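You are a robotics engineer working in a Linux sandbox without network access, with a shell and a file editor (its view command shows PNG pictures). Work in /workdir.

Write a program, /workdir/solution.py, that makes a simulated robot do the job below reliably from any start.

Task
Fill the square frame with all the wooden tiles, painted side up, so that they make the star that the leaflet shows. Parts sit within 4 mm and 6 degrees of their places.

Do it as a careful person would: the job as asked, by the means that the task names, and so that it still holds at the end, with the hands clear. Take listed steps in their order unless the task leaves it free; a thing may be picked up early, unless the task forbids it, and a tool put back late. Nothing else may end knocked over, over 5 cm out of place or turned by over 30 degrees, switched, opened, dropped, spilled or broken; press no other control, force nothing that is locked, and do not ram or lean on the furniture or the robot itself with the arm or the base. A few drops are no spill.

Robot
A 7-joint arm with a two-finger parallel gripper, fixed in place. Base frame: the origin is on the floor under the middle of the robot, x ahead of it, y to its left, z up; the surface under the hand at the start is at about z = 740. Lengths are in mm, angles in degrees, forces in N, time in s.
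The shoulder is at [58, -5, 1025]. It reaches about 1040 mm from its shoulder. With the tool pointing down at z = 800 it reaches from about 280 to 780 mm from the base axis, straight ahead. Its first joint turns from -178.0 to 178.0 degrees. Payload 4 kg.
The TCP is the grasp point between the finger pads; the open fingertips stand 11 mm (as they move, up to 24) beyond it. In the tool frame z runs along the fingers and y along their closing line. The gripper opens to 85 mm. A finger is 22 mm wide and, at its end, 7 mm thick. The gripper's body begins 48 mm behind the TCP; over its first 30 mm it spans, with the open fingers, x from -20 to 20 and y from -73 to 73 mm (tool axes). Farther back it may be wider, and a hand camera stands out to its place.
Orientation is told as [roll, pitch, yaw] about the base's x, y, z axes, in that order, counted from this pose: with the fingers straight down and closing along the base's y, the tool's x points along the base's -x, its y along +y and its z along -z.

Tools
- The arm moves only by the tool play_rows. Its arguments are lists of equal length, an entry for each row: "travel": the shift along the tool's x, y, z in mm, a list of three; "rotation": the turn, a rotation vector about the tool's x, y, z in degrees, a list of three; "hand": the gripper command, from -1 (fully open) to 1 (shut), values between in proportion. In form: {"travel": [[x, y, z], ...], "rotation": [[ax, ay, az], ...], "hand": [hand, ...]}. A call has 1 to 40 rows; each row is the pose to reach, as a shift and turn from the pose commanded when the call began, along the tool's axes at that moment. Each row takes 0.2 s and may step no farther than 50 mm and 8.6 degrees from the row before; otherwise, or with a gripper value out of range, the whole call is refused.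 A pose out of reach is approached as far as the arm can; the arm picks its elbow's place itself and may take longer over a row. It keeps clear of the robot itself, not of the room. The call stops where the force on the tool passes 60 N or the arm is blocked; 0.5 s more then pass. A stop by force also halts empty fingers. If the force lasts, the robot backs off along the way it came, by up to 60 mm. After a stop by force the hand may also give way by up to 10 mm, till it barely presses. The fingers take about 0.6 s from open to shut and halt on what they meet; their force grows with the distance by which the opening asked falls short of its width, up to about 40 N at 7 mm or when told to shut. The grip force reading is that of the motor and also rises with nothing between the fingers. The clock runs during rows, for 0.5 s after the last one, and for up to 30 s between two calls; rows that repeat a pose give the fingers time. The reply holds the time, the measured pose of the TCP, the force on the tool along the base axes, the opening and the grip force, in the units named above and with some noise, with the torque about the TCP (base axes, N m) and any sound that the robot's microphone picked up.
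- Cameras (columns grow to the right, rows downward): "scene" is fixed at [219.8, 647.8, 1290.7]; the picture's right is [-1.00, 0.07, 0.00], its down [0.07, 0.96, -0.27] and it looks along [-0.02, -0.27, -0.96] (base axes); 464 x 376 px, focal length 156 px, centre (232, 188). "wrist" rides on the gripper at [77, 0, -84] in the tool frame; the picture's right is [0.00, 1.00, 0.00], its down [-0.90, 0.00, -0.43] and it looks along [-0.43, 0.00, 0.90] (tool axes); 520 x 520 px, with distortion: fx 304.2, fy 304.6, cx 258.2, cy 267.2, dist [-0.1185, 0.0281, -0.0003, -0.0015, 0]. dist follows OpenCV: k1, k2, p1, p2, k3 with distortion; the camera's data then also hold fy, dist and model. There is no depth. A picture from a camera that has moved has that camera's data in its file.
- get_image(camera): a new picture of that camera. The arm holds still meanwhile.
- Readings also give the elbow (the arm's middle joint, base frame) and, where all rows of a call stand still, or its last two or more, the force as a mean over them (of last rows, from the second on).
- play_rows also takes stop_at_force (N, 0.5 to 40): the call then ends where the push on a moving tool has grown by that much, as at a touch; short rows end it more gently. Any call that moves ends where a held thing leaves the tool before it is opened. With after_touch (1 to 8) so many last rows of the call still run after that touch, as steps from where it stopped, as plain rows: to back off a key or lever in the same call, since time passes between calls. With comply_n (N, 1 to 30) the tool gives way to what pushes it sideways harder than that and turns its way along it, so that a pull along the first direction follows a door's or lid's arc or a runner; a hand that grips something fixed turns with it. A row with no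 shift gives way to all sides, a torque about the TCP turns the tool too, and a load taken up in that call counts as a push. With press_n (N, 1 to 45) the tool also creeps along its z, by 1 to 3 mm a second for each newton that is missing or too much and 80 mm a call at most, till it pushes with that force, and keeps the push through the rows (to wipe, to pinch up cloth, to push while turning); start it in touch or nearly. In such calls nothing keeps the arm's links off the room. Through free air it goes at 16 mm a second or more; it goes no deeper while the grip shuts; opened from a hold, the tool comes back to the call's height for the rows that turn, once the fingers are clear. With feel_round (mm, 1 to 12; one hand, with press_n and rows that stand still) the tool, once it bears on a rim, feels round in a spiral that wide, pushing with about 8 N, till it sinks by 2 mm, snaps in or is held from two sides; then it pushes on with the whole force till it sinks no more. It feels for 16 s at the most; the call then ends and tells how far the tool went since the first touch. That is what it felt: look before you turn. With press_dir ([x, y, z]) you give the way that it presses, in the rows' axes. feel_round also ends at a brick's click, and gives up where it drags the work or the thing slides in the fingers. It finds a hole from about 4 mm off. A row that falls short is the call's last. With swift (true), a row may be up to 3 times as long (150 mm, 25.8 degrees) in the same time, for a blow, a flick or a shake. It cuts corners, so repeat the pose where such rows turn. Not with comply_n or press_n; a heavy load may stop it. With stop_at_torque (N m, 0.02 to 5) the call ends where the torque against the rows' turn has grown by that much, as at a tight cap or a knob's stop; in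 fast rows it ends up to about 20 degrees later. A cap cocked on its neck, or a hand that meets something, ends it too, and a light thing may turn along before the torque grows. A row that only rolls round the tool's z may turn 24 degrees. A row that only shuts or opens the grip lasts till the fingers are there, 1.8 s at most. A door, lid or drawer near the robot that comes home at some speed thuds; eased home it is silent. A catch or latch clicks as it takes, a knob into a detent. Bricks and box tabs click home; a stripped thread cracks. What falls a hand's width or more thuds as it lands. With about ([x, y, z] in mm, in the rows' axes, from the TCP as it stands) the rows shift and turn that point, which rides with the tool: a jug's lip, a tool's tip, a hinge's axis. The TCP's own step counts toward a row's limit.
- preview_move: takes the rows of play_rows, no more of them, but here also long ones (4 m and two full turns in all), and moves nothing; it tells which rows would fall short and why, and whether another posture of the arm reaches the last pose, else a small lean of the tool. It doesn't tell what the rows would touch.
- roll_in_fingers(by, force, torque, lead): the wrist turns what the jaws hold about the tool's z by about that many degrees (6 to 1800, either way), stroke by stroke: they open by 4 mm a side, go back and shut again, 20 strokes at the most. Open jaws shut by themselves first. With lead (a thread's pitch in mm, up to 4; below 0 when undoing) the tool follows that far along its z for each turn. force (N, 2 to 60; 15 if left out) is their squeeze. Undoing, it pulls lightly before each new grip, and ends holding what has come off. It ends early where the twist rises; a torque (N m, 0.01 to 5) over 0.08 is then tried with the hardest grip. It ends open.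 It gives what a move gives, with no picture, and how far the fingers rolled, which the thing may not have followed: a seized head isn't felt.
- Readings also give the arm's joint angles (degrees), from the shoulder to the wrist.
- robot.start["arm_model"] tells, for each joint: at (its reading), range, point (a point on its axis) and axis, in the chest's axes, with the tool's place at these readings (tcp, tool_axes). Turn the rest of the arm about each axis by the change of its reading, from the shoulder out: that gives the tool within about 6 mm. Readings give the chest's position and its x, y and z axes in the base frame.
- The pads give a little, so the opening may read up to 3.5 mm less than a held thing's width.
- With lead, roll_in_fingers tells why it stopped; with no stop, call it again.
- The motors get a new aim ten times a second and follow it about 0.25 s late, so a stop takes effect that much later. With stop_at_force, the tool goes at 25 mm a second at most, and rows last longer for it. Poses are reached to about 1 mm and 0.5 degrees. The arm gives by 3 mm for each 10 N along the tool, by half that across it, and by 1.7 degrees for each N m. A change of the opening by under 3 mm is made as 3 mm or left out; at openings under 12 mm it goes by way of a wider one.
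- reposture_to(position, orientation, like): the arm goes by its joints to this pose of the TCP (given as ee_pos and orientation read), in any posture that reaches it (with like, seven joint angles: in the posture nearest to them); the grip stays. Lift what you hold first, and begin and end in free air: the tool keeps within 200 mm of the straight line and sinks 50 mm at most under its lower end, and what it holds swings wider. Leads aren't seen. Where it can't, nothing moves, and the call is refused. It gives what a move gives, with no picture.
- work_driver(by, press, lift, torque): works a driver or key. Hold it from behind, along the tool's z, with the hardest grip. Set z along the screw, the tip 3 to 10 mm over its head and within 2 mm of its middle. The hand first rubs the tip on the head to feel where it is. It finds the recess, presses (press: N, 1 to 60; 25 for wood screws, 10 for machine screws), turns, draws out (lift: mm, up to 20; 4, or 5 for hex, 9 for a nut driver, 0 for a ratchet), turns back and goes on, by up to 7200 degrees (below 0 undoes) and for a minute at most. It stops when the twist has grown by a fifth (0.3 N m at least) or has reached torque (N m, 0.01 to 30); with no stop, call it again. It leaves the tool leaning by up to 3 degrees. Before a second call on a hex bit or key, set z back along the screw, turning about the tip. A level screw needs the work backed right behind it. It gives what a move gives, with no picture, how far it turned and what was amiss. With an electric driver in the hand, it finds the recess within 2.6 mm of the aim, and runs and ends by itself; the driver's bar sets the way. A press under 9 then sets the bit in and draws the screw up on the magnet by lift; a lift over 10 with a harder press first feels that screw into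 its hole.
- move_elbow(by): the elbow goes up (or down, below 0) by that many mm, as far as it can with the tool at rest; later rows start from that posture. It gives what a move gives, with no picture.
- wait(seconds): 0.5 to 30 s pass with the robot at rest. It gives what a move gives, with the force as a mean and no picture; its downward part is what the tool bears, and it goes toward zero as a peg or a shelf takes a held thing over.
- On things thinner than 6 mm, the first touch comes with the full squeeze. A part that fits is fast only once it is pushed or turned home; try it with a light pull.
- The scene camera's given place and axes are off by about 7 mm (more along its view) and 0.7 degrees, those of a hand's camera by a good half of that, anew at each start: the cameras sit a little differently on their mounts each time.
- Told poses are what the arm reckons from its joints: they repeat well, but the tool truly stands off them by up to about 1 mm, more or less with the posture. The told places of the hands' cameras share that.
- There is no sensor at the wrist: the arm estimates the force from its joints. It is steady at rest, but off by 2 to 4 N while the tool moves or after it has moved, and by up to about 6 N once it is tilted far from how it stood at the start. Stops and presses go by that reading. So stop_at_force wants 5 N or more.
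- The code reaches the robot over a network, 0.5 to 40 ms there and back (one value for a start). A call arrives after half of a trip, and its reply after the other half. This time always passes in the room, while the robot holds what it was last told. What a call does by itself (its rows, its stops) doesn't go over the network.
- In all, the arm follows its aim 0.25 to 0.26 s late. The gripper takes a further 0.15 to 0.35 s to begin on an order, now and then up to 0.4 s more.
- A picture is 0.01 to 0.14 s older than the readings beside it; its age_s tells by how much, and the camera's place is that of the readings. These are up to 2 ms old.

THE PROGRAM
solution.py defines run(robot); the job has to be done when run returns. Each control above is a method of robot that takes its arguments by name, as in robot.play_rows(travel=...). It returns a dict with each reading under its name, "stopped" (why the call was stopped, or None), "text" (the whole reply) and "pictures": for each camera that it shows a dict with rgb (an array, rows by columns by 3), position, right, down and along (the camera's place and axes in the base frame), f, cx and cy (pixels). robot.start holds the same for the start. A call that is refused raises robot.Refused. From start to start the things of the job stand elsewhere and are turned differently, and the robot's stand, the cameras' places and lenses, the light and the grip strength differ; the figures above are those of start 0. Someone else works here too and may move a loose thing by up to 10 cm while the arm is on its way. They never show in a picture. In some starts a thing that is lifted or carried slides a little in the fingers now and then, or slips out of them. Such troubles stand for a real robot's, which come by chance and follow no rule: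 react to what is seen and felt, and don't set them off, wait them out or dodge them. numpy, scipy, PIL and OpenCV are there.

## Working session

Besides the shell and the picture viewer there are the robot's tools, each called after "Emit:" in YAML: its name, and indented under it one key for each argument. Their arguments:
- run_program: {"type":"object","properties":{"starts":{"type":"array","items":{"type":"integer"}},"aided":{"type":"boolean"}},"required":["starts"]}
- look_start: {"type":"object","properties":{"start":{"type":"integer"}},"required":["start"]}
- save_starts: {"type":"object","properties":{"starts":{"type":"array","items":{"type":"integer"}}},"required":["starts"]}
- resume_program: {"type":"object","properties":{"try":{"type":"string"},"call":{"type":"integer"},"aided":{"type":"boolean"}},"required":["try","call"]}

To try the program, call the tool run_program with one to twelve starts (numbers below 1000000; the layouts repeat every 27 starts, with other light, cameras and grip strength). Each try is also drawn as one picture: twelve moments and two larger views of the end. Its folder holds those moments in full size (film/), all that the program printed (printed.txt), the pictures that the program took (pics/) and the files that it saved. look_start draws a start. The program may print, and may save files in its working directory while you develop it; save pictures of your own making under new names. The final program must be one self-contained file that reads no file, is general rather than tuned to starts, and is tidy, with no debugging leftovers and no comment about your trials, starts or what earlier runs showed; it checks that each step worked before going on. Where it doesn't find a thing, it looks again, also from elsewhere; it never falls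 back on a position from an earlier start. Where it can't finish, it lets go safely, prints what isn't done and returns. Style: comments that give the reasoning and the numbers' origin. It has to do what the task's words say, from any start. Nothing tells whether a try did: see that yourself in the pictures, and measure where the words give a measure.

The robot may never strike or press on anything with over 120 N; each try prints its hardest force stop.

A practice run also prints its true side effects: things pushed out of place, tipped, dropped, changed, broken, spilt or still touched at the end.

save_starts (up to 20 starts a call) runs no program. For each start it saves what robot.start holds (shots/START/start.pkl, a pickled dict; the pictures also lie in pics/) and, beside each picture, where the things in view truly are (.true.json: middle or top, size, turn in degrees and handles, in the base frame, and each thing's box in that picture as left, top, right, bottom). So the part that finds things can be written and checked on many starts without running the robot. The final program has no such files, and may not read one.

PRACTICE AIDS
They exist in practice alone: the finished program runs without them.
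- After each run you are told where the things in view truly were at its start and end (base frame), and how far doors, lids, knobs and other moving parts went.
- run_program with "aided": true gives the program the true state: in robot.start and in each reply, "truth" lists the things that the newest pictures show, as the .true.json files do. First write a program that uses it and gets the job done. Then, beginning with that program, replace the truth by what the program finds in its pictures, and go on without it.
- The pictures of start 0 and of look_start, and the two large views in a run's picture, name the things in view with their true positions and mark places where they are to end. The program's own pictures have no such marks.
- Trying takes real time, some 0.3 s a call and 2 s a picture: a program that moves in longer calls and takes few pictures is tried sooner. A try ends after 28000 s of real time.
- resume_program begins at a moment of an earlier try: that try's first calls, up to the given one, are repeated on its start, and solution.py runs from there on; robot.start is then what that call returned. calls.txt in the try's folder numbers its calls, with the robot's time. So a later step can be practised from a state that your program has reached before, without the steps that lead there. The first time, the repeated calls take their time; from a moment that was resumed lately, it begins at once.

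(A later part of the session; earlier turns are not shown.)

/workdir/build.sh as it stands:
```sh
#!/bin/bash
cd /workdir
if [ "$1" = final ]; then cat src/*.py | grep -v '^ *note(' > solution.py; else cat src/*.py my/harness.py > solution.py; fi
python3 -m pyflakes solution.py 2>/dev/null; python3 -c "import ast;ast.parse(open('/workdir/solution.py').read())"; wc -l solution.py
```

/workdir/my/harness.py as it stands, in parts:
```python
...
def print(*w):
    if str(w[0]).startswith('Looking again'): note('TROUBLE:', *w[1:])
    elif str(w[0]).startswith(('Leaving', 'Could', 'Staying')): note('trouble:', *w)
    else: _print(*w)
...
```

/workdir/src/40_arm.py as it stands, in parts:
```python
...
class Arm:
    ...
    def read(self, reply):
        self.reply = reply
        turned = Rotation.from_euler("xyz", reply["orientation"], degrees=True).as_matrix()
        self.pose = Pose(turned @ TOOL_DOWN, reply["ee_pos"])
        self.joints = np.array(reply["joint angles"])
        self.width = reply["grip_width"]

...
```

Emit:
run_program:
  starts: [530,531,532,533]

```text
start 530: the program ran to its end; ended at 1230 s after 623 calls; force stops 0; side effects: none; picture: runs/036_start530/film.png
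truly, at the start (base frame, mm): square tile frame middle [352.0, 465.0, 748.0], turned -45.0 degrees; square tile middle [4.0, 673.0, 764.0], turned -49.0 degrees; square tile middle [274.0, 592.0, 758.0], turned -136.0 degrees; square tile middle [535.0, 122.0, 764.0], turned -48.0 degrees; square tile middle [537.0, 317.0, 764.0], turned -151.0 degrees; triangle tile middle [121.0, 502.0, 764.0], turned -93.0 degrees; triangle tile middle [208.0, 715.0, 764.0], turned 94.0 degrees; triangle tile middle [518.0, 235.0, 764.0], turned 44.0 degrees; triangle tile middle [665.0, 249.0, 764.0], turned -48.0 degrees; diamond tile middle [67.0, 606.0, 766.0], turned -52.0 degrees; diamond tile middle [110.0, 773.0, 766.0], turned -47.0 degrees; diamond tile middle [319.0, 246.0, 756.0], turned -73.0 degrees; diamond tile middle [587.0, 174.0, 766.0], turned -48.0 degrees; diamond tile middle [57.0, 723.0, 769.0], turned -51.0 degrees; diamond tile middle [183.0, 589.0, 769.0], turned -51.0 degrees; diamond tile middle [470.0, 187.0, 769.0], turned -41.0 degrees
truly, at the end (base frame, mm): square tile frame middle [353.0, 465.0, 748.0], turned -45.0 degrees; square tile middle [433.0, 465.0, 755.0], turned -45.0 degrees; square tile middle [352.0, 545.0, 755.0], turned -135.0 degrees; square tile middle [353.0, 384.0, 755.0], turned -45.0 degrees; square tile middle [272.0, 465.0, 755.0], turned -135.0 degrees; triangle tile middle [307.0, 420.0, 755.0], turned -135.0 degrees; triangle tile middle [308.0, 511.0, 755.0], turned 135.0 degrees; triangle tile middle [398.0, 419.0, 755.0], turned -45.0 degrees; triangle tile middle [398.0, 510.0, 755.0], turned 45.0 degrees; diamond tile middle [336.0, 505.0, 758.0], turned -90.0 degrees; diamond tile middle [369.0, 424.0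, 758.0], turned -90.0 degrees; diamond tile middle [393.0, 482.0, 758.0], turned -180.0 degrees; diamond tile middle [312.0, 448.0, 758.0], turned 0.0 degrees; diamond tile middle [313.0, 482.0, 761.0], turned -45.0 degrees; diamond tile middle [336.0, 425.0, 761.0], turned -135.0 degrees; diamond tile middle [393.0, 448.0, 761.0], turned -45.0 degrees
The star is complete.
t 1230.4 cpu 105 troubles 0

start 531: the program ran to its end; ended at 1165 s after 605 calls; force stops 0; side effects: none; picture: runs/036_start531/film.png
truly, at the start (base frame, mm): square tile frame middle [330.0, 470.0, 748.0], turned 47.0 degrees; square tile middle [-13.0, 645.0, 764.0], turned -41.0 degrees; square tile middle [251.0, 619.0, 764.0], turned -47.0 degrees; square tile middle [565.0, 90.0, 760.0], turned -12.0 degrees; square tile middle [502.0, 367.0, 764.0], turned -42.0 degrees; triangle tile middle [127.0, 499.0, 764.0], turned -90.0 degrees; triangle tile middle [101.0, 639.0, 764.0], turned 50.0 degrees; triangle tile middle [509.0, 246.0, 764.0], turned 43.0 degrees; triangle tile middle [653.0, 233.0, 764.0], turned -45.0 degrees; diamond tile middle [193.0, 757.0, 759.0], turned -147.0 degrees; diamond tile middle [79.0, 758.0, 766.0], turned -39.0 degrees; diamond tile middle [396.0, 266.0, 766.0], turned -50.0 degrees; diamond tile middle [576.0, 183.0, 766.0], turned -50.0 degrees; diamond tile middle [33.0, 701.0, 769.0], turned -43.0 degrees; diamond tile middle [176.0, 586.0, 769.0], turned -43.0 degrees; diamond tile middle [469.0, 138.0, 769.0], turned 128.0 degrees
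truly, at the end (base frame, mm): square tile frame middle [330.0, 470.0, 748.0], turned 47.0 degrees; square tile middle [249.0, 467.0, 755.0], turned -43.0 degrees; square tile middle [327.0, 550.0, 755.0], turned -42.0 degrees; square tile middle [410.0, 473.0, 755.0], turned -43.0 degrees; square tile middle [333.0, 389.0, 755.0], turned -133.0 degrees; triangle tile middle [287.0, 423.0, 755.0], turned -133.0 degrees; triangle tile middle [373.0, 517.0, 755.0], turned 47.0 degrees; triangle tile middle [283.0, 513.0, 755.0], turned 137.0 degrees; triangle tile middle [377.0, 426.0, 755.0], turned -43.0 degrees; diamond tile middle [290.0, 451.0, 758.0], turned -178.0 degrees; diamond tile middle [370.0, 488.0, 758.0], turned 2.0 degrees; diamond tile middle [312.0, 510.0, 758.0], turned -88.0 degrees; diamond tile middle [348.0, 429.0, 758.0], turned -88.0 degrees; diamond tile middle [345.0, 511.0, 761.0], turned -133.0 degrees; diamond tile middle [315.0, 429.0, 761.0], turned -132.0 degrees; diamond tile middle [371.0, 455.0, 761.0], turned 137.0 degrees
The star is complete.
t 1164.9 cpu 106 troubles 0

start 532: the program ran to its end; ended at 1337 s after 697 calls; force stops 0; side effects: none; picture: runs/036_start532/film.png
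truly, at the start (base frame, mm): square tile frame middle [437.0, 469.0, 748.0], turned -50.0 degrees; square tile middle [33.0, 634.0, 764.0], turned -106.0 degrees; square tile middle [346.0, 606.0, 764.0], turned -52.0 degrees; square tile middle [609.0, 88.0, 764.0], turned -119.0 degrees; square tile middle [579.0, 356.0, 764.0], turned -41.0 degrees; triangle tile middle [197.0, 453.0, 748.0], turned 48.0 degrees; triangle tile middle [185.0, 634.0, 764.0], turned 47.0 degrees; triangle tile middle [589.0, 235.0, 764.0], turned 44.0 degrees; triangle tile middle [737.0, 231.0, 764.0], turned 103.0 degrees; diamond tile middle [140.0, 584.0, 766.0], turned -47.0 degrees; diamond tile middle [170.0, 754.0, 766.0], turned -42.0 degrees; diamond tile middle [401.0, 256.0, 758.0], turned -87.0 degrees; diamond tile middle [658.0, 174.0, 766.0], turned -48.0 degrees; diamond tile middle [121.0, 700.0, 769.0], turned -46.0 degrees; diamond tile middle [258.0, 577.0, 769.0], turned -46.0 degrees; diamond tile middle [541.0, 187.0, 769.0], turned -41.0 degrees
truly, at the end (base frame, mm): square tile frame middle [437.0, 469.0, 748.0], turned -50.0 degrees; square tile middle [430.0, 388.0, 755.0], turned -140.0 degrees; square tile middle [445.0, 549.0, 755.0], turned -50.0 degrees; square tile middle [518.0, 461.0, 755.0], turned -50.0 degrees; square tile middle [357.0, 476.0, 755.0], turned -50.0 degrees; triangle tile middle [478.0, 420.0, 755.0], turned -50.0 degrees; triangle tile middle [486.0, 510.0, 755.0], turned 40.0 degrees; triangle tile middle [389.0, 428.0, 755.0], turned -140.0 degrees; triangle tile middle [397.0, 518.0, 755.0], turned 130.0 degrees; diamond tile middle [450.0, 427.0, 758.0], turned 85.0 degrees; diamond tile middle [480.0, 481.0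, 758.0], turned -5.0 degrees; diamond tile middle [425.0, 511.0, 758.0], turned -95.0 degrees; diamond tile middle [396.0, 456.0, 758.0], turned -5.0 degrees; diamond tile middle [417.0, 430.0, 761.0], turned 40.0 degrees; diamond tile middle [399.0, 488.0, 761.0], turned -50.0 degrees; diamond tile middle [475.0, 449.0, 761.0], turned -50.0 degrees
The star is complete.
t 1337.5 cpu 114 troubles 3 [46 102] TROUBLE no clear way to [287. 369. 801.]|[79 170] TROUBLE the arm did not get there: out of reach|[301 597] the tile has slipped out

start 533: the program ran to its end; ended at 1452 s after 758 calls; force stops 0; side effects: none; picture: runs/036_start533/film.png
truly, at the start (base frame, mm): square tile frame middle [358.0, 538.0, 748.0], turned -42.0 degrees; square tile middle [-62.0, 717.0, 761.0], turned 175.0 degrees; square tile middle [236.0, 685.0, 764.0], turned -39.0 degrees; square tile middle [534.0, 199.0, 764.0], turned -45.0 degrees; square tile middle [532.0, 428.0, 764.0], turned -49.0 degrees; triangle tile middle [139.0, 546.0, 764.0], turned 30.0 degrees; triangle tile middle [116.0, 696.0, 764.0], turned 43.0 degrees; triangle tile middle [512.0, 311.0, 764.0], turned 46.0 degrees; triangle tile middle [681.0, 251.0, 752.0], turned 9.0 degrees; diamond tile middle [63.0, 631.0, 766.0], turned -105.0 degrees; diamond tile middle [108.0, 817.0, 766.0], turned -46.0 degrees; diamond tile middle [334.0, 355.0, 756.0], turned -134.0 degrees; diamond tile middle [583.0, 253.0, 766.0], turned -46.0 degrees; diamond tile middle [56.0, 766.0, 769.0], turned -50.0 degrees; diamond tile middle [184.0, 634.0, 769.0], turned -50.0 degrees; diamond tile middle [466.0, 261.0, 769.0], turned -38.0 degrees
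truly, at the end (base frame, mm): square tile frame middle [358.0, 539.0, 748.0], turned -42.0 degrees; square tile middle [354.0, 619.0, 755.0], turned 138.0 degrees; square tile middle [278.0, 535.0, 755.0], turned -43.0 degrees; square tile middle [361.0, 458.0, 755.0], turned -42.0 degrees; square tile middle [438.0, 542.0, 755.0], turned -42.0 degrees; triangle tile middle [314.0, 492.0, 755.0], turned -133.0 degrees; triangle tile middle [405.0, 495.0, 755.0], turned -42.0 degrees; triangle tile middle [401.0, 586.0, 755.0], turned 48.0 degrees; triangle tile middle [312.0, 582.0, 755.0], turned 138.0 degrees; diamond tile middle [340.0, 577.0, 758.0], turned -88.0 degrees; diamond tile middle [398.0, 557.0, 758.0], turned 3.0 degrees; diamond tile middle [318.0, 520.0, 758.0], turned -178.0 degrees; diamond tile middle [376.0, 499.0, 758.0], turned -88.0 degrees; diamond tile middle [343.0, 497.0, 761.0], turned -132.0 degrees; diamond tile middle [317.0, 553.0, 761.0], turned -43.0 degrees; diamond tile middle [399.0, 524.0, 761.0], turned -42.0 degrees
The star is complete.
t 1452.3 cpu 109 troubles 2 [298 638] the tile has slipped out|[666 1351] the arm did not get there: out of reach
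```

```bash
cd /workdir && ./build.sh final && python3 my/lint.py solution.py; awk 'length>120{print FILENAME": "FNR}' solution.py; grep -n -i -E 'note|debug|trial|start [0-9]|run [0-9]|earlier|TODO|open\(|pickle|truth' solution.py; python3 - <<'EOF'
import ast
t=ast.parse(open('/workdir/solution.py').read())
for f in ast.walk(t):
    if isinstance(f,ast.FunctionDef):
        st={n.id for n in ast.walk(f) if isinstance(n,ast.Name) and isinstance(n.ctx,ast.Store)}|{a.arg for a in f.args.args}
        ld={n.id for n in ast.walk(f) if isinstance(n,ast.Name) and isinstance(n.ctx,ast.Load)}
        if st-ld-{'_','self'}: print(f.name,st-ld)
EOF
cp solution.py my/final_candidate1.py; cat > /workdir/my/judge.py <<'EOF'
"""Errors of the true end poses against the star, from pasted text on stdin or a run folder's report."""
import re,sys,glob,numpy as np
EOF
ls runs/036_start533 | head -20; tail -c 600 runs/036_start533/printed.txt
```

```text
2127 solution.py
once: ['run', '__matmul__'] ['run']
attrs never read set()
calls.pkl
calls.txt
film
film.png
log.txt
pics
pics00.pkl
pics01.pkl
pics02.pkl
pics03.pkl
pics04.pkl
pics05.pkl
pics06.pkl
pics07.pkl
pics08.pkl
printed.txt
solution.py
The star is complete.
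t 1452.3 cpu 109 troubles 2 [298 638] the tile has slipped out|[666 1351] the arm did not get there: out of reach
```

Emit:
run_program:
  starts: [600,601,602,603,604,605,606,607,608,609,610,611]

```text
start 600: the program ran to its end; ended at 669 s after 365 calls; force stops 0; side effects: none; picture: runs/037_start600/film.png
truly, at the start (base frame, mm): square tile frame middle [458.0, 430.0, 748.0], turned -45.0 degrees; square tile middle [74.0, 619.0, 764.0], turned -152.0 degrees; square tile middle [395.0, 569.0, 764.0], turned -1.0 degrees; square tile middle [637.0, 60.0, 764.0], turned 53.0 degrees; square tile middle [611.0, 342.0, 764.0], turned 95.0 degrees; triangle tile middle [239.0, 455.0, 764.0], turned 173.0 degrees; triangle tile middle [326.0, 709.0, 751.0], turned 151.0 degrees; triangle tile middle [628.0, 185.0, 764.0], turned 45.0 degrees; triangle tile middle [787.0, 149.0, 764.0], turned 140.0 degrees; diamond tile middle [155.0, 532.0, 766.0], turned -104.0 degrees; diamond tile middle [259.0, 746.0, 763.0], turned 18.0 degrees; diamond tile middle [480.0, 208.0, 766.0], turned -11.0 degrees; diamond tile middle [698.0, 125.0, 766.0], turned -48.0 degrees; diamond tile middle [167.0, 665.0, 769.0], turned -49.0 degrees; diamond tile middle [297.0, 535.0, 769.0], turned -49.0 degrees; diamond tile middle [581.0, 137.0, 769.0], turned -40.0 degrees
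truly, at the end (base frame, mm): square tile frame middle [458.0, 430.0, 748.0], turned -45.0 degrees; square tile middle [377.0, 430.0, 755.0], turned -135.0 degrees; square tile middle [539.0, 430.0, 755.0], turned -45.0 degrees; square tile middle [458.0, 511.0, 755.0], turned 45.0 degrees; square tile middle [459.0, 349.0, 755.0], turned 135.0 degrees; triangle tile middle [413.0, 475.0, 755.0], turned 135.0 degrees; triangle tile middle [504.0, 385.0, 755.0], turned -45.0 degrees; triangle tile middle [503.0, 474.0, 755.0], turned 45.0 degrees; triangle tile middle [414.0, 385.0, 755.0], turned -135.0 degrees; diamond tile middle [442.0, 471.0, 758.0], turned -89.0 degrees; diamond tile middle [417.0, 413.0, 758.0], turned 0.0 degrees; diamond tile middle [499.0, 446.0, 758.0], turned 0.0 degrees; diamond tile middle [475.0, 390.0, 758.0], turned -90.0 degrees; diamond tile middle [442.0, 390.0, 761.0], turned -135.0 degrees; diamond tile middle [418.0, 447.0, 761.0], turned -45.0 degrees; diamond tile middle [475.0, 470.0, 761.0], turned 46.0 degrees
Looking again: the fingers did not close on the green square as they should
The star is complete.

start 601: the program ran to its end; ended at 635 s after 335 calls; force stops 0; side effects: none; picture: runs/037_start601/film.png
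truly, at the start (base frame, mm): square tile frame middle [456.0, 434.0, 748.0], turned -51.0 degrees; square tile middle [111.0, 616.0, 764.0], turned -45.0 degrees; square tile middle [380.0, 593.0, 764.0], turned -167.0 degrees; square tile middle [638.0, 81.0, 764.0], turned -52.0 degrees; square tile middle [669.0, 302.0, 764.0], turned -29.0 degrees; triangle tile middle [240.0, 475.0, 764.0], turned 64.0 degrees; triangle tile middle [307.0, 686.0, 764.0], turned -68.0 degrees; triangle tile middle [630.0, 195.0, 764.0], turned 39.0 degrees; triangle tile middle [801.0, 171.0, 764.0], turned -68.0 degrees; diamond tile middle [179.0, 554.0, 766.0], turned -48.0 degrees; diamond tile middle [235.0, 768.0, 762.0], turned -17.0 degrees; diamond tile middle [479.0, 201.0, 765.0], turned 6.0 degrees; diamond tile middle [718.0, 100.0, 766.0], turned 120.0 degrees; diamond tile middle [161.0, 670.0, 769.0], turned -47.0 degrees; diamond tile middle [296.0, 545.0, 769.0], turned -47.0 degrees; diamond tile middle [578.0, 151.0, 769.0], turned -45.0 degrees
truly, at the end (base frame, mm): square tile frame middle [456.0, 434.0, 748.0], turned -51.0 degrees; square tile middle [536.0, 426.0, 755.0], turned -50.0 degrees; square tile middle [463.0, 514.0, 755.0], turned -141.0 degrees; square tile middle [448.0, 353.0, 755.0], turned -51.0 degrees; square tile middle [375.0, 441.0, 755.0], turned -51.0 degrees; triangle tile middle [505.0, 475.0, 755.0], turned 39.0 degrees; triangle tile middle [496.0, 384.0, 755.0], turned -50.0 degrees; triangle tile middle [415.0, 483.0, 755.0], turned 129.0 degrees; triangle tile middle [406.0, 393.0, 755.0], turned -140.0 degrees; diamond tile middle [414.0, 421.0, 758.0], turned -5.0 degrees; diamond tile middle [442.0, 476.0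, 758.0], turned 84.0 degrees; diamond tile middle [498.0, 447.0, 758.0], turned -6.0 degrees; diamond tile middle [469.0, 392.0, 758.0], turned 85.0 degrees; diamond tile middle [477.0, 472.0, 761.0], turned 39.0 degrees; diamond tile middle [417.0, 454.0, 761.0], turned -51.0 degrees; diamond tile middle [435.0, 395.0, 761.0], turned 39.0 degrees
The star is complete.

start 602: the program ran to its end; ended at 626 s after 341 calls; force stops 0; side effects: none; picture: runs/037_start602/film.png
truly, at the start (base frame, mm): square tile frame middle [434.0, 373.0, 748.0], turned -44.0 degrees; square tile middle [21.0, 602.0, 761.0], turned 76.0 degrees; square tile middle [376.0, 528.0, 757.0], turned -116.0 degrees; square tile middle [621.0, 9.0, 764.0], turned -80.0 degrees; square tile middle [572.0, 287.0, 764.0], turned 31.0 degrees; triangle tile middle [196.0, 437.0, 764.0], turned 50.0 degrees; triangle tile middle [259.0, 596.0, 764.0], turned 136.0 degrees; triangle tile middle [604.0, 146.0, 764.0], turned 45.0 degrees; triangle tile middle [745.0, 121.0, 764.0], turned 45.0 degrees; diamond tile middle [134.0, 507.0, 766.0], turned -51.0 degrees; diamond tile middle [159.0, 724.0, 766.0], turned 86.0 degrees; diamond tile middle [453.0, 155.0, 766.0], turned 73.0 degrees; diamond tile middle [691.0, 57.0, 766.0], turned -60.0 degrees; diamond tile middle [103.0, 635.0, 769.0], turned -55.0 degrees; diamond tile middle [251.0, 493.0, 769.0], turned -49.0 degrees; diamond tile middle [557.0, 97.0, 769.0], turned -40.0 degrees
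truly, at the end (base frame, mm): square tile frame middle [434.0, 373.0, 748.0], turned -44.0 degrees; square tile middle [436.0, 292.0, 755.0], turned 46.0 degrees; square tile middle [515.0, 375.0, 755.0], turned -44.0 degrees; square tile middle [432.0, 454.0, 755.0], turned -43.0 degrees; square tile middle [354.0, 371.0, 755.0], turned 46.0 degrees; triangle tile middle [478.0, 419.0, 755.0], turned 46.0 degrees; triangle tile middle [390.0, 328.0, 755.0], turned -134.0 degrees; triangle tile middle [388.0, 418.0, 755.0], turned 136.0 degrees; triangle tile middle [480.0, 328.0, 755.0], turned -44.0 degrees; diamond tile middle [417.0, 413.0, 758.0], turned -88.0 degrees; diamond tile middle [474.0, 390.0, 758.0], turned 1.0 degrees; diamond tile middle [452.0, 332.0, 758.0], turned 91.0 degrees; diamond tile middle [395.0, 356.0, 758.0], turned 1.0 degrees; diamond tile middle [450.0, 414.0, 761.0], turned -133.0 degrees; diamond tile middle [393.0, 390.0, 761.0], turned -44.0 degrees; diamond tile middle [419.0, 332.0, 761.0], turned 46.0 degrees
Looking again: the green square is not where it was
The star is complete.

start 603: the program ran to its end; ended at 655 s after 357 calls; force stops 0; side effects: none; picture: runs/037_start603/film.png
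truly, at the start (base frame, mm): square tile frame middle [291.0, 431.0, 748.0], turned -50.0 degrees; square tile middle [-92.0, 613.0, 759.0], turned 150.0 degrees; square tile middle [194.0, 584.0, 764.0], turned -42.0 degrees; square tile middle [498.0, 8.0, 756.0], turned -46.0 degrees; square tile middle [481.0, 335.0, 764.0], turned -26.0 degrees; triangle tile middle [82.0, 483.0, 764.0], turned 47.0 degrees; triangle tile middle [75.0, 600.0, 764.0], turned 40.0 degrees; triangle tile middle [483.0, 200.0, 764.0], turned 44.0 degrees; triangle tile middle [666.0, 212.0, 748.0], turned -145.0 degrees; diamond tile middle [24.0, 555.0, 766.0], turned -54.0 degrees; diamond tile middle [37.0, 765.0, 764.0], turned -76.0 degrees; diamond tile middle [322.0, 216.0, 766.0], turned -28.0 degrees; diamond tile middle [557.0, 96.0, 766.0], turned -177.0 degrees; diamond tile middle [18.0, 673.0, 769.0], turned -53.0 degrees; diamond tile middle [140.0, 535.0, 769.0], turned -53.0 degrees; diamond tile middle [435.0, 152.0, 769.0], turned -41.0 degrees
truly, at the end (base frame, mm): square tile frame middle [291.0, 431.0, 748.0], turned -50.0 degrees; square tile middle [372.0, 424.0, 755.0], turned 130.0 degrees; square tile middle [298.0, 512.0, 755.0], turned -50.0 degrees; square tile middle [284.0, 351.0, 755.0], turned -50.0 degrees; square tile middle [211.0, 438.0, 755.0], turned -50.0 degrees; triangle tile middle [340.0, 472.0, 755.0], turned 40.0 degrees; triangle tile middle [332.0, 383.0, 755.0], turned -50.0 degrees; triangle tile middle [251.0, 481.0, 755.0], turned 130.0 degrees; triangle tile middle [242.0, 390.0, 755.0], turned -140.0 degrees; diamond tile middle [279.0, 473.0, 758.0], turned -95.0 degrees; diamond tile middle [305.0, 389.0, 758.0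], turned -95.0 degrees; diamond tile middle [333.0, 445.0, 758.0], turned -4.0 degrees; diamond tile middle [249.0, 418.0, 758.0], turned 175.0 degrees; diamond tile middle [272.0, 393.0, 761.0], turned -140.0 degrees; diamond tile middle [330.0, 412.0, 761.0], turned -50.0 degrees; diamond tile middle [312.0, 470.0, 761.0], turned 41.0 degrees
The star is complete.

start 604: the program ran to its end; ended at 863 s after 450 calls; force stops 0; side effects: none; picture: runs/037_start604/film.png
truly, at the start (base frame, mm): square tile frame middle [494.0, 465.0, 748.0], turned -45.0 degrees; square tile middle [99.0, 631.0, 762.0], turned 171.0 degrees; square tile middle [399.0, 607.0, 764.0], turned 147.0 degrees; square tile middle [652.0, 109.0, 764.0], turned -78.0 degrees; square tile middle [708.0, 339.0, 764.0], turned 131.0 degrees; triangle tile middle [333.0, 472.0, 756.0], turned -15.0 degrees; triangle tile middle [318.0, 719.0, 764.0], turned -65.0 degrees; triangle tile middle [670.0, 232.0, 764.0], turned 36.0 degrees; triangle tile middle [784.0, 203.0, 764.0], turned 35.0 degrees; diamond tile middle [153.0, 572.0, 756.0], turned 141.0 degrees; diamond tile middle [243.0, 757.0, 766.0], turned -42.0 degrees; diamond tile middle [476.0, 272.0, 756.0], turned -75.0 degrees; diamond tile middle [730.0, 162.0, 766.0], turned -56.0 degrees; diamond tile middle [184.0, 706.0, 769.0], turned 116.0 degrees; diamond tile middle [332.0, 580.0, 769.0], turned -46.0 degrees; diamond tile middle [616.0, 191.0, 769.0], turned -48.0 degrees
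truly, at the end (base frame, mm): square tile frame middle [493.0, 465.0, 748.0], turned -45.0 degrees; square tile middle [413.0, 465.0, 755.0], turned 135.0 degrees; square tile middle [574.0, 465.0, 755.0], turned 135.0 degrees; square tile middle [493.0, 384.0, 755.0], turned -45.0 degrees; square tile middle [493.0, 546.0, 755.0], turned 135.0 degrees; triangle tile middle [448.0, 420.0, 755.0], turned -135.0 degrees; triangle tile middle [539.0, 420.0, 755.0], turned -45.0 degrees; triangle tile middle [539.0, 510.0, 755.0], turned 45.0 degrees; triangle tile middle [448.0, 510.0, 755.0], turned 135.0 degrees; diamond tile middle [534.0, 482.0, 758.0], turned 0.0 degrees; diamond tile middle [477.0, 506.0, 758.0], turned -90.0 degrees; diamond tile middle [453.0, 448.0, 758.0], turned 0.0 degrees; diamond tile middle [510.0, 424.0, 758.0], turned -90.0 degrees; diamond tile middle [476.0, 424.0, 761.0], turned 45.0 degrees; diamond tile middle [453.0, 481.0, 761.0], turned -45.0 degrees; diamond tile middle [510.0, 505.0, 761.0], turned -135.0 degrees
The star is complete.

start 605: the program ran to its end; ended at 701 s after 389 calls; force stops 0; side effects: none; picture: runs/037_start605/film.png
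truly, at the start (base frame, mm): square tile frame middle [423.0, 536.0, 748.0], turned -45.0 degrees; square tile middle [32.0, 712.0, 764.0], turned 149.0 degrees; square tile middle [301.0, 707.0, 764.0], turned 142.0 degrees; square tile middle [617.0, 140.0, 764.0], turned 2.0 degrees; square tile middle [598.0, 443.0, 764.0], turned -152.0 degrees; triangle tile middle [242.0, 551.0, 761.0], turned -119.0 degrees; triangle tile middle [165.0, 695.0, 764.0], turned 51.0 degrees; triangle tile middle [589.0, 306.0, 764.0], turned 44.0 degrees; triangle tile middle [733.0, 279.0, 764.0], turned -75.0 degrees; diamond tile middle [125.0, 642.0, 766.0], turned -43.0 degrees; diamond tile middle [148.0, 822.0, 766.0], turned 129.0 degrees; diamond tile middle [397.0, 326.0, 750.0], turned -56.0 degrees; diamond tile middle [658.0, 245.0, 766.0], turned -48.0 degrees; diamond tile middle [96.0, 756.0, 769.0], turned -42.0 degrees; diamond tile middle [289.0, 597.0, 756.0], turned -126.0 degrees; diamond tile middle [541.0, 258.0, 769.0], turned -41.0 degrees
truly, at the end (base frame, mm): square tile frame middle [423.0, 536.0, 748.0], turned -45.0 degrees; square tile middle [423.0, 456.0, 755.0], turned 135.0 degrees; square tile middle [423.0, 617.0, 755.0], turned 135.0 degrees; square tile middle [504.0, 536.0, 755.0], turned 45.0 degrees; square tile middle [343.0, 536.0, 755.0], turned -135.0 degrees; triangle tile middle [378.0, 582.0, 755.0], turned 135.0 degrees; triangle tile middle [468.0, 491.0, 755.0], turned -45.0 degrees; triangle tile middle [468.0, 581.0, 755.0], turned 45.0 degrees; triangle tile middle [378.0, 491.0, 755.0], turned -135.0 degrees; diamond tile middle [382.0, 519.0, 758.0], turned 0.0 degrees; diamond tile middle [463.0, 553.0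, 758.0], turned -180.0 degrees; diamond tile middle [440.0, 496.0, 758.0], turned -90.0 degrees; diamond tile middle [406.0, 576.0, 758.0], turned -90.0 degrees; diamond tile middle [406.0, 496.0, 761.0], turned -135.0 degrees; diamond tile middle [440.0, 577.0, 761.0], turned -134.0 degrees; diamond tile middle [463.0, 520.0, 761.0], turned -45.0 degrees
Looking again: something new lies by the yellow diamond
The star is complete.

start 606: the program ran to its end; ended at 559 s after 307 calls; force stops 0; side effects: none; picture: runs/037_start606/film.png
truly, at the start (base frame, mm): square tile frame middle [458.0, 430.0, 748.0], turned -45.0 degrees; square tile middle [121.0, 635.0, 764.0], turned -52.0 degrees; square tile middle [351.0, 589.0, 764.0], turned -43.0 degrees; square tile middle [636.0, 16.0, 757.0], turned -108.0 degrees; square tile middle [641.0, 310.0, 764.0], turned -145.0 degrees; triangle tile middle [236.0, 491.0, 764.0], turned 45.0 degrees; triangle tile middle [291.0, 659.0, 764.0], turned -120.0 degrees; triangle tile middle [624.0, 200.0, 764.0], turned 44.0 degrees; triangle tile middle [797.0, 186.0, 764.0], turned 118.0 degrees; diamond tile middle [180.0, 565.0, 766.0], turned -55.0 degrees; diamond tile middle [219.0, 762.0, 766.0], turned -92.0 degrees; diamond tile middle [579.0, 368.0, 766.0], turned -99.0 degrees; diamond tile middle [718.0, 83.0, 763.0], turned -44.0 degrees; diamond tile middle [177.0, 682.0, 769.0], turned -54.0 degrees; diamond tile middle [295.0, 542.0, 769.0], turned -54.0 degrees; diamond tile middle [582.0, 114.0, 769.0], turned 117.0 degrees
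truly, at the end (base frame, mm): square tile frame middle [458.0, 430.0, 748.0], turned -45.0 degrees; square tile middle [458.0, 510.0, 755.0], turned -45.0 degrees; square tile middle [539.0, 430.0, 755.0], turned -45.0 degrees; square tile middle [458.0, 349.0, 755.0], turned -135.0 degrees; square tile middle [377.0, 430.0, 755.0], turned -135.0 degrees; triangle tile middle [503.0, 475.0, 755.0], turned 45.0 degrees; triangle tile middle [412.0, 385.0, 755.0], turned -135.0 degrees; triangle tile middle [503.0, 384.0, 755.0], turned -45.0 degrees; triangle tile middle [413.0, 475.0, 755.0], turned 135.0 degrees; diamond tile middle [475.0, 389.0, 758.0], turned -91.0 degrees; diamond tile middle [498.0, 446.0, 758.0], turned -179.0 degrees; diamond tile middle [441.0, 470.0, 758.0], turned -90.0 degrees; diamond tile middle [417.0, 413.0, 758.0], turned 180.0 degrees; diamond tile middle [441.0, 389.0, 761.0], turned -135.0 degrees; diamond tile middle [498.0, 413.0, 761.0], turned -44.0 degrees; diamond tile middle [475.0, 470.0, 761.0], turned 45.0 degrees
The star is complete.

start 607: the program ran to its end; ended at 695 s after 387 calls; force stops 0; side effects: none; picture: runs/037_start607/film.png
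truly, at the start (base frame, mm): square tile frame middle [301.0, 496.0, 748.0], turned -45.0 degrees; square tile middle [-72.0, 727.0, 759.0], turned -87.0 degrees; square tile middle [231.0, 648.0, 764.0], turned 90.0 degrees; square tile middle [477.0, 151.0, 764.0], turned -56.0 degrees; square tile middle [478.0, 425.0, 764.0], turned 87.0 degrees; triangle tile middle [72.0, 551.0, 764.0], turned 174.0 degrees; triangle tile middle [138.0, 757.0, 764.0], turned -9.0 degrees; triangle tile middle [477.0, 265.0, 764.0], turned 36.0 degrees; triangle tile middle [639.0, 219.0, 764.0], turned -20.0 degrees; diamond tile middle [11.0, 608.0, 766.0], turned -114.0 degrees; diamond tile middle [54.0, 829.0, 764.0], turned 97.0 degrees; diamond tile middle [346.0, 296.0, 766.0], turned -146.0 degrees; diamond tile middle [556.0, 203.0, 766.0], turned 111.0 degrees; diamond tile middle [30.0, 734.0, 769.0], turned -53.0 degrees; diamond tile middle [151.0, 596.0, 769.0], turned -53.0 degrees; diamond tile middle [422.0, 225.0, 769.0], turned -49.0 degrees
truly, at the end (base frame, mm): square tile frame middle [301.0, 496.0, 748.0], turned -45.0 degrees; square tile middle [221.0, 496.0, 755.0], turned -134.0 degrees; square tile middle [301.0, 577.0, 755.0], turned 45.0 degrees; square tile middle [382.0, 497.0, 755.0], turned -45.0 degrees; square tile middle [301.0, 416.0, 755.0], turned 45.0 degrees; triangle tile middle [256.0, 541.0, 755.0], turned 135.0 degrees; triangle tile middle [346.0, 451.0, 755.0], turned -45.0 degrees; triangle tile middle [347.0, 541.0, 755.0], turned 45.0 degrees; triangle tile middle [256.0, 451.0, 755.0], turned -135.0 degrees; diamond tile middle [285.0, 537.0, 758.0], turned -89.0 degrees; diamond tile middle [261.0, 479.0, 758.0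], turned 0.0 degrees; diamond tile middle [342.0, 513.0, 758.0], turned -180.0 degrees; diamond tile middle [318.0, 456.0, 758.0], turned 89.0 degrees; diamond tile middle [285.0, 456.0, 761.0], turned -135.0 degrees; diamond tile middle [261.0, 513.0, 761.0], turned -45.0 degrees; diamond tile middle [318.0, 536.0, 761.0], turned -135.0 degrees
Looking again: the tile has slipped out
Looking again: the tile has slipped out
The star is complete.

start 608: the program ran to its end; ended at 609 s after 335 calls; force stops 0; side effects: none; picture: runs/037_start608/film.png
truly, at the start (base frame, mm): square tile frame middle [352.0, 395.0, 748.0], turned -45.0 degrees; square tile middle [10.0, 592.0, 764.0], turned -55.0 degrees; square tile middle [229.0, 569.0, 764.0], turned 73.0 degrees; square tile middle [544.0, -7.0, 762.0], turned -13.0 degrees; square tile middle [492.0, 317.0, 764.0], turned -86.0 degrees; triangle tile middle [142.0, 363.0, 756.0], turned -82.0 degrees; triangle tile middle [155.0, 597.0, 764.0], turned 117.0 degrees; triangle tile middle [516.0, 163.0, 764.0], turned 48.0 degrees; triangle tile middle [633.0, 158.0, 764.0], turned 47.0 degrees; diamond tile middle [29.0, 482.0, 762.0], turned 166.0 degrees; diamond tile middle [137.0, 694.0, 766.0], turned -93.0 degrees; diamond tile middle [349.0, 179.0, 766.0], turned -37.0 degrees; diamond tile middle [589.0, 107.0, 766.0], turned -44.0 degrees; diamond tile middle [68.0, 636.0, 769.0], turned -57.0 degrees; diamond tile middle [199.0, 456.0, 769.0], turned 94.0 degrees; diamond tile middle [463.0, 73.0, 769.0], turned -120.0 degrees
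truly, at the end (base frame, mm): square tile frame middle [352.0, 395.0, 748.0], turned -45.0 degrees; square tile middle [352.0, 314.0, 755.0], turned -45.0 degrees; square tile middle [433.0, 394.0, 755.0], turned 45.0 degrees; square tile middle [272.0, 395.0, 755.0], turned 45.0 degrees; square tile middle [352.0, 475.0, 755.0], turned -45.0 degrees; triangle tile middle [307.0, 349.0, 755.0], turned -135.0 degrees; triangle tile middle [307.0, 440.0, 755.0], turned 135.0 degrees; triangle tile middle [398.0, 439.0, 755.0], turned 45.0 degrees; triangle tile middle [397.0, 349.0, 755.0], turned -45.0 degrees; diamond tile middle [369.0, 354.0, 758.0], turned 90.0 degrees; diamond tile middle [336.0, 435.0, 758.0], turned -90.0 degrees; diamond tile middle [312.0, 378.0, 758.0], turned 0.0 degrees; diamond tile middle [393.0, 411.0, 758.0], turned 1.0 degrees; diamond tile middle [336.0, 354.0, 761.0], turned -135.0 degrees; diamond tile middle [312.0, 411.0, 761.0], turned 135.0 degrees; diamond tile middle [370.0, 435.0, 761.0], turned -134.0 degrees
The star is complete.

start 609: the program ran to its end; ended at 756 s after 403 calls; force stops 0; side effects: none; picture: runs/037_start609/film.png
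truly, at the start (base frame, mm): square tile frame middle [352.0, 465.0, 748.0], turned -45.0 degrees; square tile middle [-12.0, 627.0, 764.0], turned -97.0 degrees; square tile middle [235.0, 653.0, 764.0], turned -102.0 degrees; square tile middle [535.0, 122.0, 764.0], turned -48.0 degrees; square tile middle [523.0, 365.0, 764.0], turned 150.0 degrees; triangle tile middle [139.0, 430.0, 756.0], turned -103.0 degrees; triangle tile middle [122.0, 631.0, 764.0], turned 43.0 degrees; triangle tile middle [502.0, 268.0, 764.0], turned 95.0 degrees; triangle tile middle [635.0, 222.0, 764.0], turned 43.0 degrees; diamond tile middle [74.0, 583.0, 766.0], turned -51.0 degrees; diamond tile middle [133.0, 820.0, 756.0], turned -48.0 degrees; diamond tile middle [405.0, 252.0, 766.0], turned -49.0 degrees; diamond tile middle [587.0, 174.0, 766.0], turned -48.0 degrees; diamond tile middle [61.0, 700.0, 769.0], turned -49.0 degrees; diamond tile middle [191.0, 570.0, 769.0], turned -49.0 degrees; diamond tile middle [411.0, 135.0, 756.0], turned -57.0 degrees
truly, at the end (base frame, mm): square tile frame middle [352.0, 465.0, 748.0], turned -45.0 degrees; square tile middle [271.0, 466.0, 755.0], turned -135.0 degrees; square tile middle [352.0, 546.0, 755.0], turned -134.0 degrees; square tile middle [352.0, 385.0, 755.0], turned -45.0 degrees; square tile middle [433.0, 465.0, 755.0], turned 135.0 degrees; triangle tile middle [307.0, 420.0, 755.0], turned -135.0 degrees; triangle tile middle [398.0, 510.0, 755.0], turned 45.0 degrees; triangle tile middle [307.0, 511.0, 755.0], turned 135.0 degrees; triangle tile middle [398.0, 420.0, 755.0], turned -45.0 degrees; diamond tile middle [336.0, 505.0, 758.0], turned -89.0 degrees; diamond tile middle [393.0, 482.0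, 758.0], turned 1.0 degrees; diamond tile middle [312.0, 449.0, 758.0], turned 0.0 degrees; diamond tile middle [369.0, 424.0, 758.0], turned -90.0 degrees; diamond tile middle [370.0, 506.0, 761.0], turned -134.0 degrees; diamond tile middle [392.0, 449.0, 761.0], turned -45.0 degrees; diamond tile middle [336.0, 426.0, 761.0], turned 46.0 degrees
Looking again: the fingers did not close on the white triangle as they should
Looking again: something new lies by the yellow diamond
The star is complete.

start 610: the program ran to its end; ended at 909 s after 481 calls; force stops 0; side effects: none; picture: runs/037_start610/film.png
truly, at the start (base frame, mm): square tile frame middle [387.0, 430.0, 748.0], turned -45.0 degrees; square tile middle [21.0, 646.0, 764.0], turned 128.0 degrees; square tile middle [305.0, 576.0, 764.0], turned 154.0 degrees; square tile middle [608.0, 32.0, 756.0], turned -43.0 degrees; square tile middle [509.0, 338.0, 764.0], turned -14.0 degrees; triangle tile middle [216.0, 396.0, 748.0], turned -89.0 degrees; triangle tile middle [215.0, 699.0, 764.0], turned -137.0 degrees; triangle tile middle [539.0, 189.0, 764.0], turned 43.0 degrees; triangle tile middle [692.0, 208.0, 761.0], turned -13.0 degrees; diamond tile middle [125.0, 504.0, 766.0], turned 159.0 degrees; diamond tile middle [134.0, 764.0, 766.0], turned 170.0 degrees; diamond tile middle [427.0, 208.0, 766.0], turned -50.0 degrees; diamond tile middle [607.0, 127.0, 766.0], turned -49.0 degrees; diamond tile middle [96.0, 665.0, 769.0], turned -49.0 degrees; diamond tile middle [226.0, 535.0, 769.0], turned -49.0 degrees; diamond tile middle [491.0, 142.0, 769.0], turned -42.0 degrees
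truly, at the end (base frame, mm): square tile frame middle [387.0, 430.0, 748.0], turned -45.0 degrees; square tile middle [387.0, 349.0, 755.0], turned 135.0 degrees; square tile middle [306.0, 430.0, 755.0], turned 135.0 degrees; square tile middle [387.0, 511.0, 755.0], turned -45.0 degrees; square tile middle [468.0, 430.0, 755.0], turned -45.0 degrees; triangle tile middle [433.0, 385.0, 755.0], turned -45.0 degrees; triangle tile middle [343.0, 384.0, 755.0], turned -135.0 degrees; triangle tile middle [433.0, 474.0, 755.0], turned 45.0 degrees; triangle tile middle [342.0, 475.0, 755.0], turned 136.0 degrees; diamond tile middle [347.0, 413.0, 758.0], turned -179.0 degrees; diamond tile middle [428.0, 446.0, 758.0], turned -179.0 degrees; diamond tile middle [371.0, 470.0, 758.0], turned -89.0 degrees; diamond tile middle [404.0, 389.0, 758.0], turned -90.0 degrees; diamond tile middle [371.0, 389.0, 761.0], turned -135.0 degrees; diamond tile middle [428.0, 413.0, 761.0], turned -45.0 degrees; diamond tile middle [405.0, 470.0, 761.0], turned 46.0 degrees
Looking again: the white triangle is not where it was
Looking again: the tile has slipped out
Looking again: the tile has slipped out
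The star is complete.

start 611: the program ran to its end; ended at 723 s after 395 calls; force stops 0; side effects: none; picture: runs/037_start611/film.png
truly, at the start (base frame, mm): square tile frame middle [352.0, 465.0, 748.0], turned -45.0 degrees; square tile middle [4.0, 673.0, 764.0], turned -49.0 degrees; square tile middle [274.0, 592.0, 758.0], turned -136.0 degrees; square tile middle [535.0, 122.0, 764.0], turned -48.0 degrees; square tile middle [537.0, 317.0, 764.0], turned -151.0 degrees; triangle tile middle [121.0, 502.0, 764.0], turned -93.0 degrees; triangle tile middle [208.0, 715.0, 764.0], turned 94.0 degrees; triangle tile middle [518.0, 235.0, 764.0], turned 44.0 degrees; triangle tile middle [665.0, 249.0, 764.0], turned -48.0 degrees; diamond tile middle [67.0, 606.0, 766.0], turned -52.0 degrees; diamond tile middle [110.0, 773.0, 766.0], turned -47.0 degrees; diamond tile middle [319.0, 246.0, 756.0], turned -73.0 degrees; diamond tile middle [587.0, 174.0, 766.0], turned -48.0 degrees; diamond tile middle [57.0, 723.0, 769.0], turned -51.0 degrees; diamond tile middle [183.0, 589.0, 769.0], turned -51.0 degrees; diamond tile middle [470.0, 187.0, 769.0], turned -41.0 degrees
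truly, at the end (base frame, mm): square tile frame middle [352.0, 465.0, 748.0], turned -45.0 degrees; square tile middle [433.0, 465.0, 755.0], turned -45.0 degrees; square tile middle [352.0, 385.0, 755.0], turned -135.0 degrees; square tile middle [353.0, 546.0, 755.0], turned -45.0 degrees; square tile middle [272.0, 465.0, 755.0], turned -135.0 degrees; triangle tile middle [307.0, 420.0, 755.0], turned -135.0 degrees; triangle tile middle [307.0, 511.0, 755.0], turned 135.0 degrees; triangle tile middle [398.0, 510.0, 755.0], turned 45.0 degrees; triangle tile middle [397.0, 420.0, 755.0], turned -45.0 degrees; diamond tile middle [336.0, 506.0, 758.0], turned -90.0 degrees; diamond tile middle [393.0, 482.0, 758.0], turned 0.0 degrees; diamond tile middle [311.0, 449.0, 758.0], turned 180.0 degrees; diamond tile middle [369.0, 424.0, 758.0], turned -90.0 degrees; diamond tile middle [335.0, 424.0, 761.0], turned -135.0 degrees; diamond tile middle [312.0, 482.0, 761.0], turned -45.0 degrees; diamond tile middle [392.0, 448.0, 761.0], turned -45.0 degrees
Looking again: the tile has slipped out
The star is complete.
```

```bash
cd /workdir && ls runs/037_start600/pics | tail -4; ls runs/037_start600/film | tail -4; cat > /tmp/t.py <<'EOF'
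import glob,json,cv2,numpy as np
ims=[]
for s in range(600,612):
    fs=sorted(glob.glob(f'/workdir/runs/037_start{s}/pics/*wrist.png'),key=lambda f:int(f.split('/')[-1].split('_')[0]))
    im=cv2.imread(fs[-1]); print(s,len(fs),fs[-1][-18:])
    im=cv2.resize(im,(390,390),interpolation=cv2.INTER_AREA); cv2.putText(im,str(s),(5,25),0,.8,(0,0,255),2); ims.append(im)
cv2.imwrite('/tmp/a.png',np.vstack([np.hstack(ims[i:i+4]) for i in (0,4,8)]))
EOF
python3 /tmp/t.py
```

```text
407_wrist.json
407_wrist.png
409_wrist.json
409_wrist.png
08_340s.png
09_419s.png
10_552s.png
11_669s.png
600 87 pics/409_wrist.png
601 79 pics/378_wrist.png
602 82 pics/383_wrist.png
603 86 pics/401_wrist.png
604 109 pics/498_wrist.png
605 95 pics/433_wrist.png
606 73 pics/346_wrist.png
607 92 pics/431_wrist.png
608 81 pics/376_wrist.png
609 100 pics/448_wrist.png
610 119 pics/530_wrist.png
611 95 pics/438_wrist.png
```

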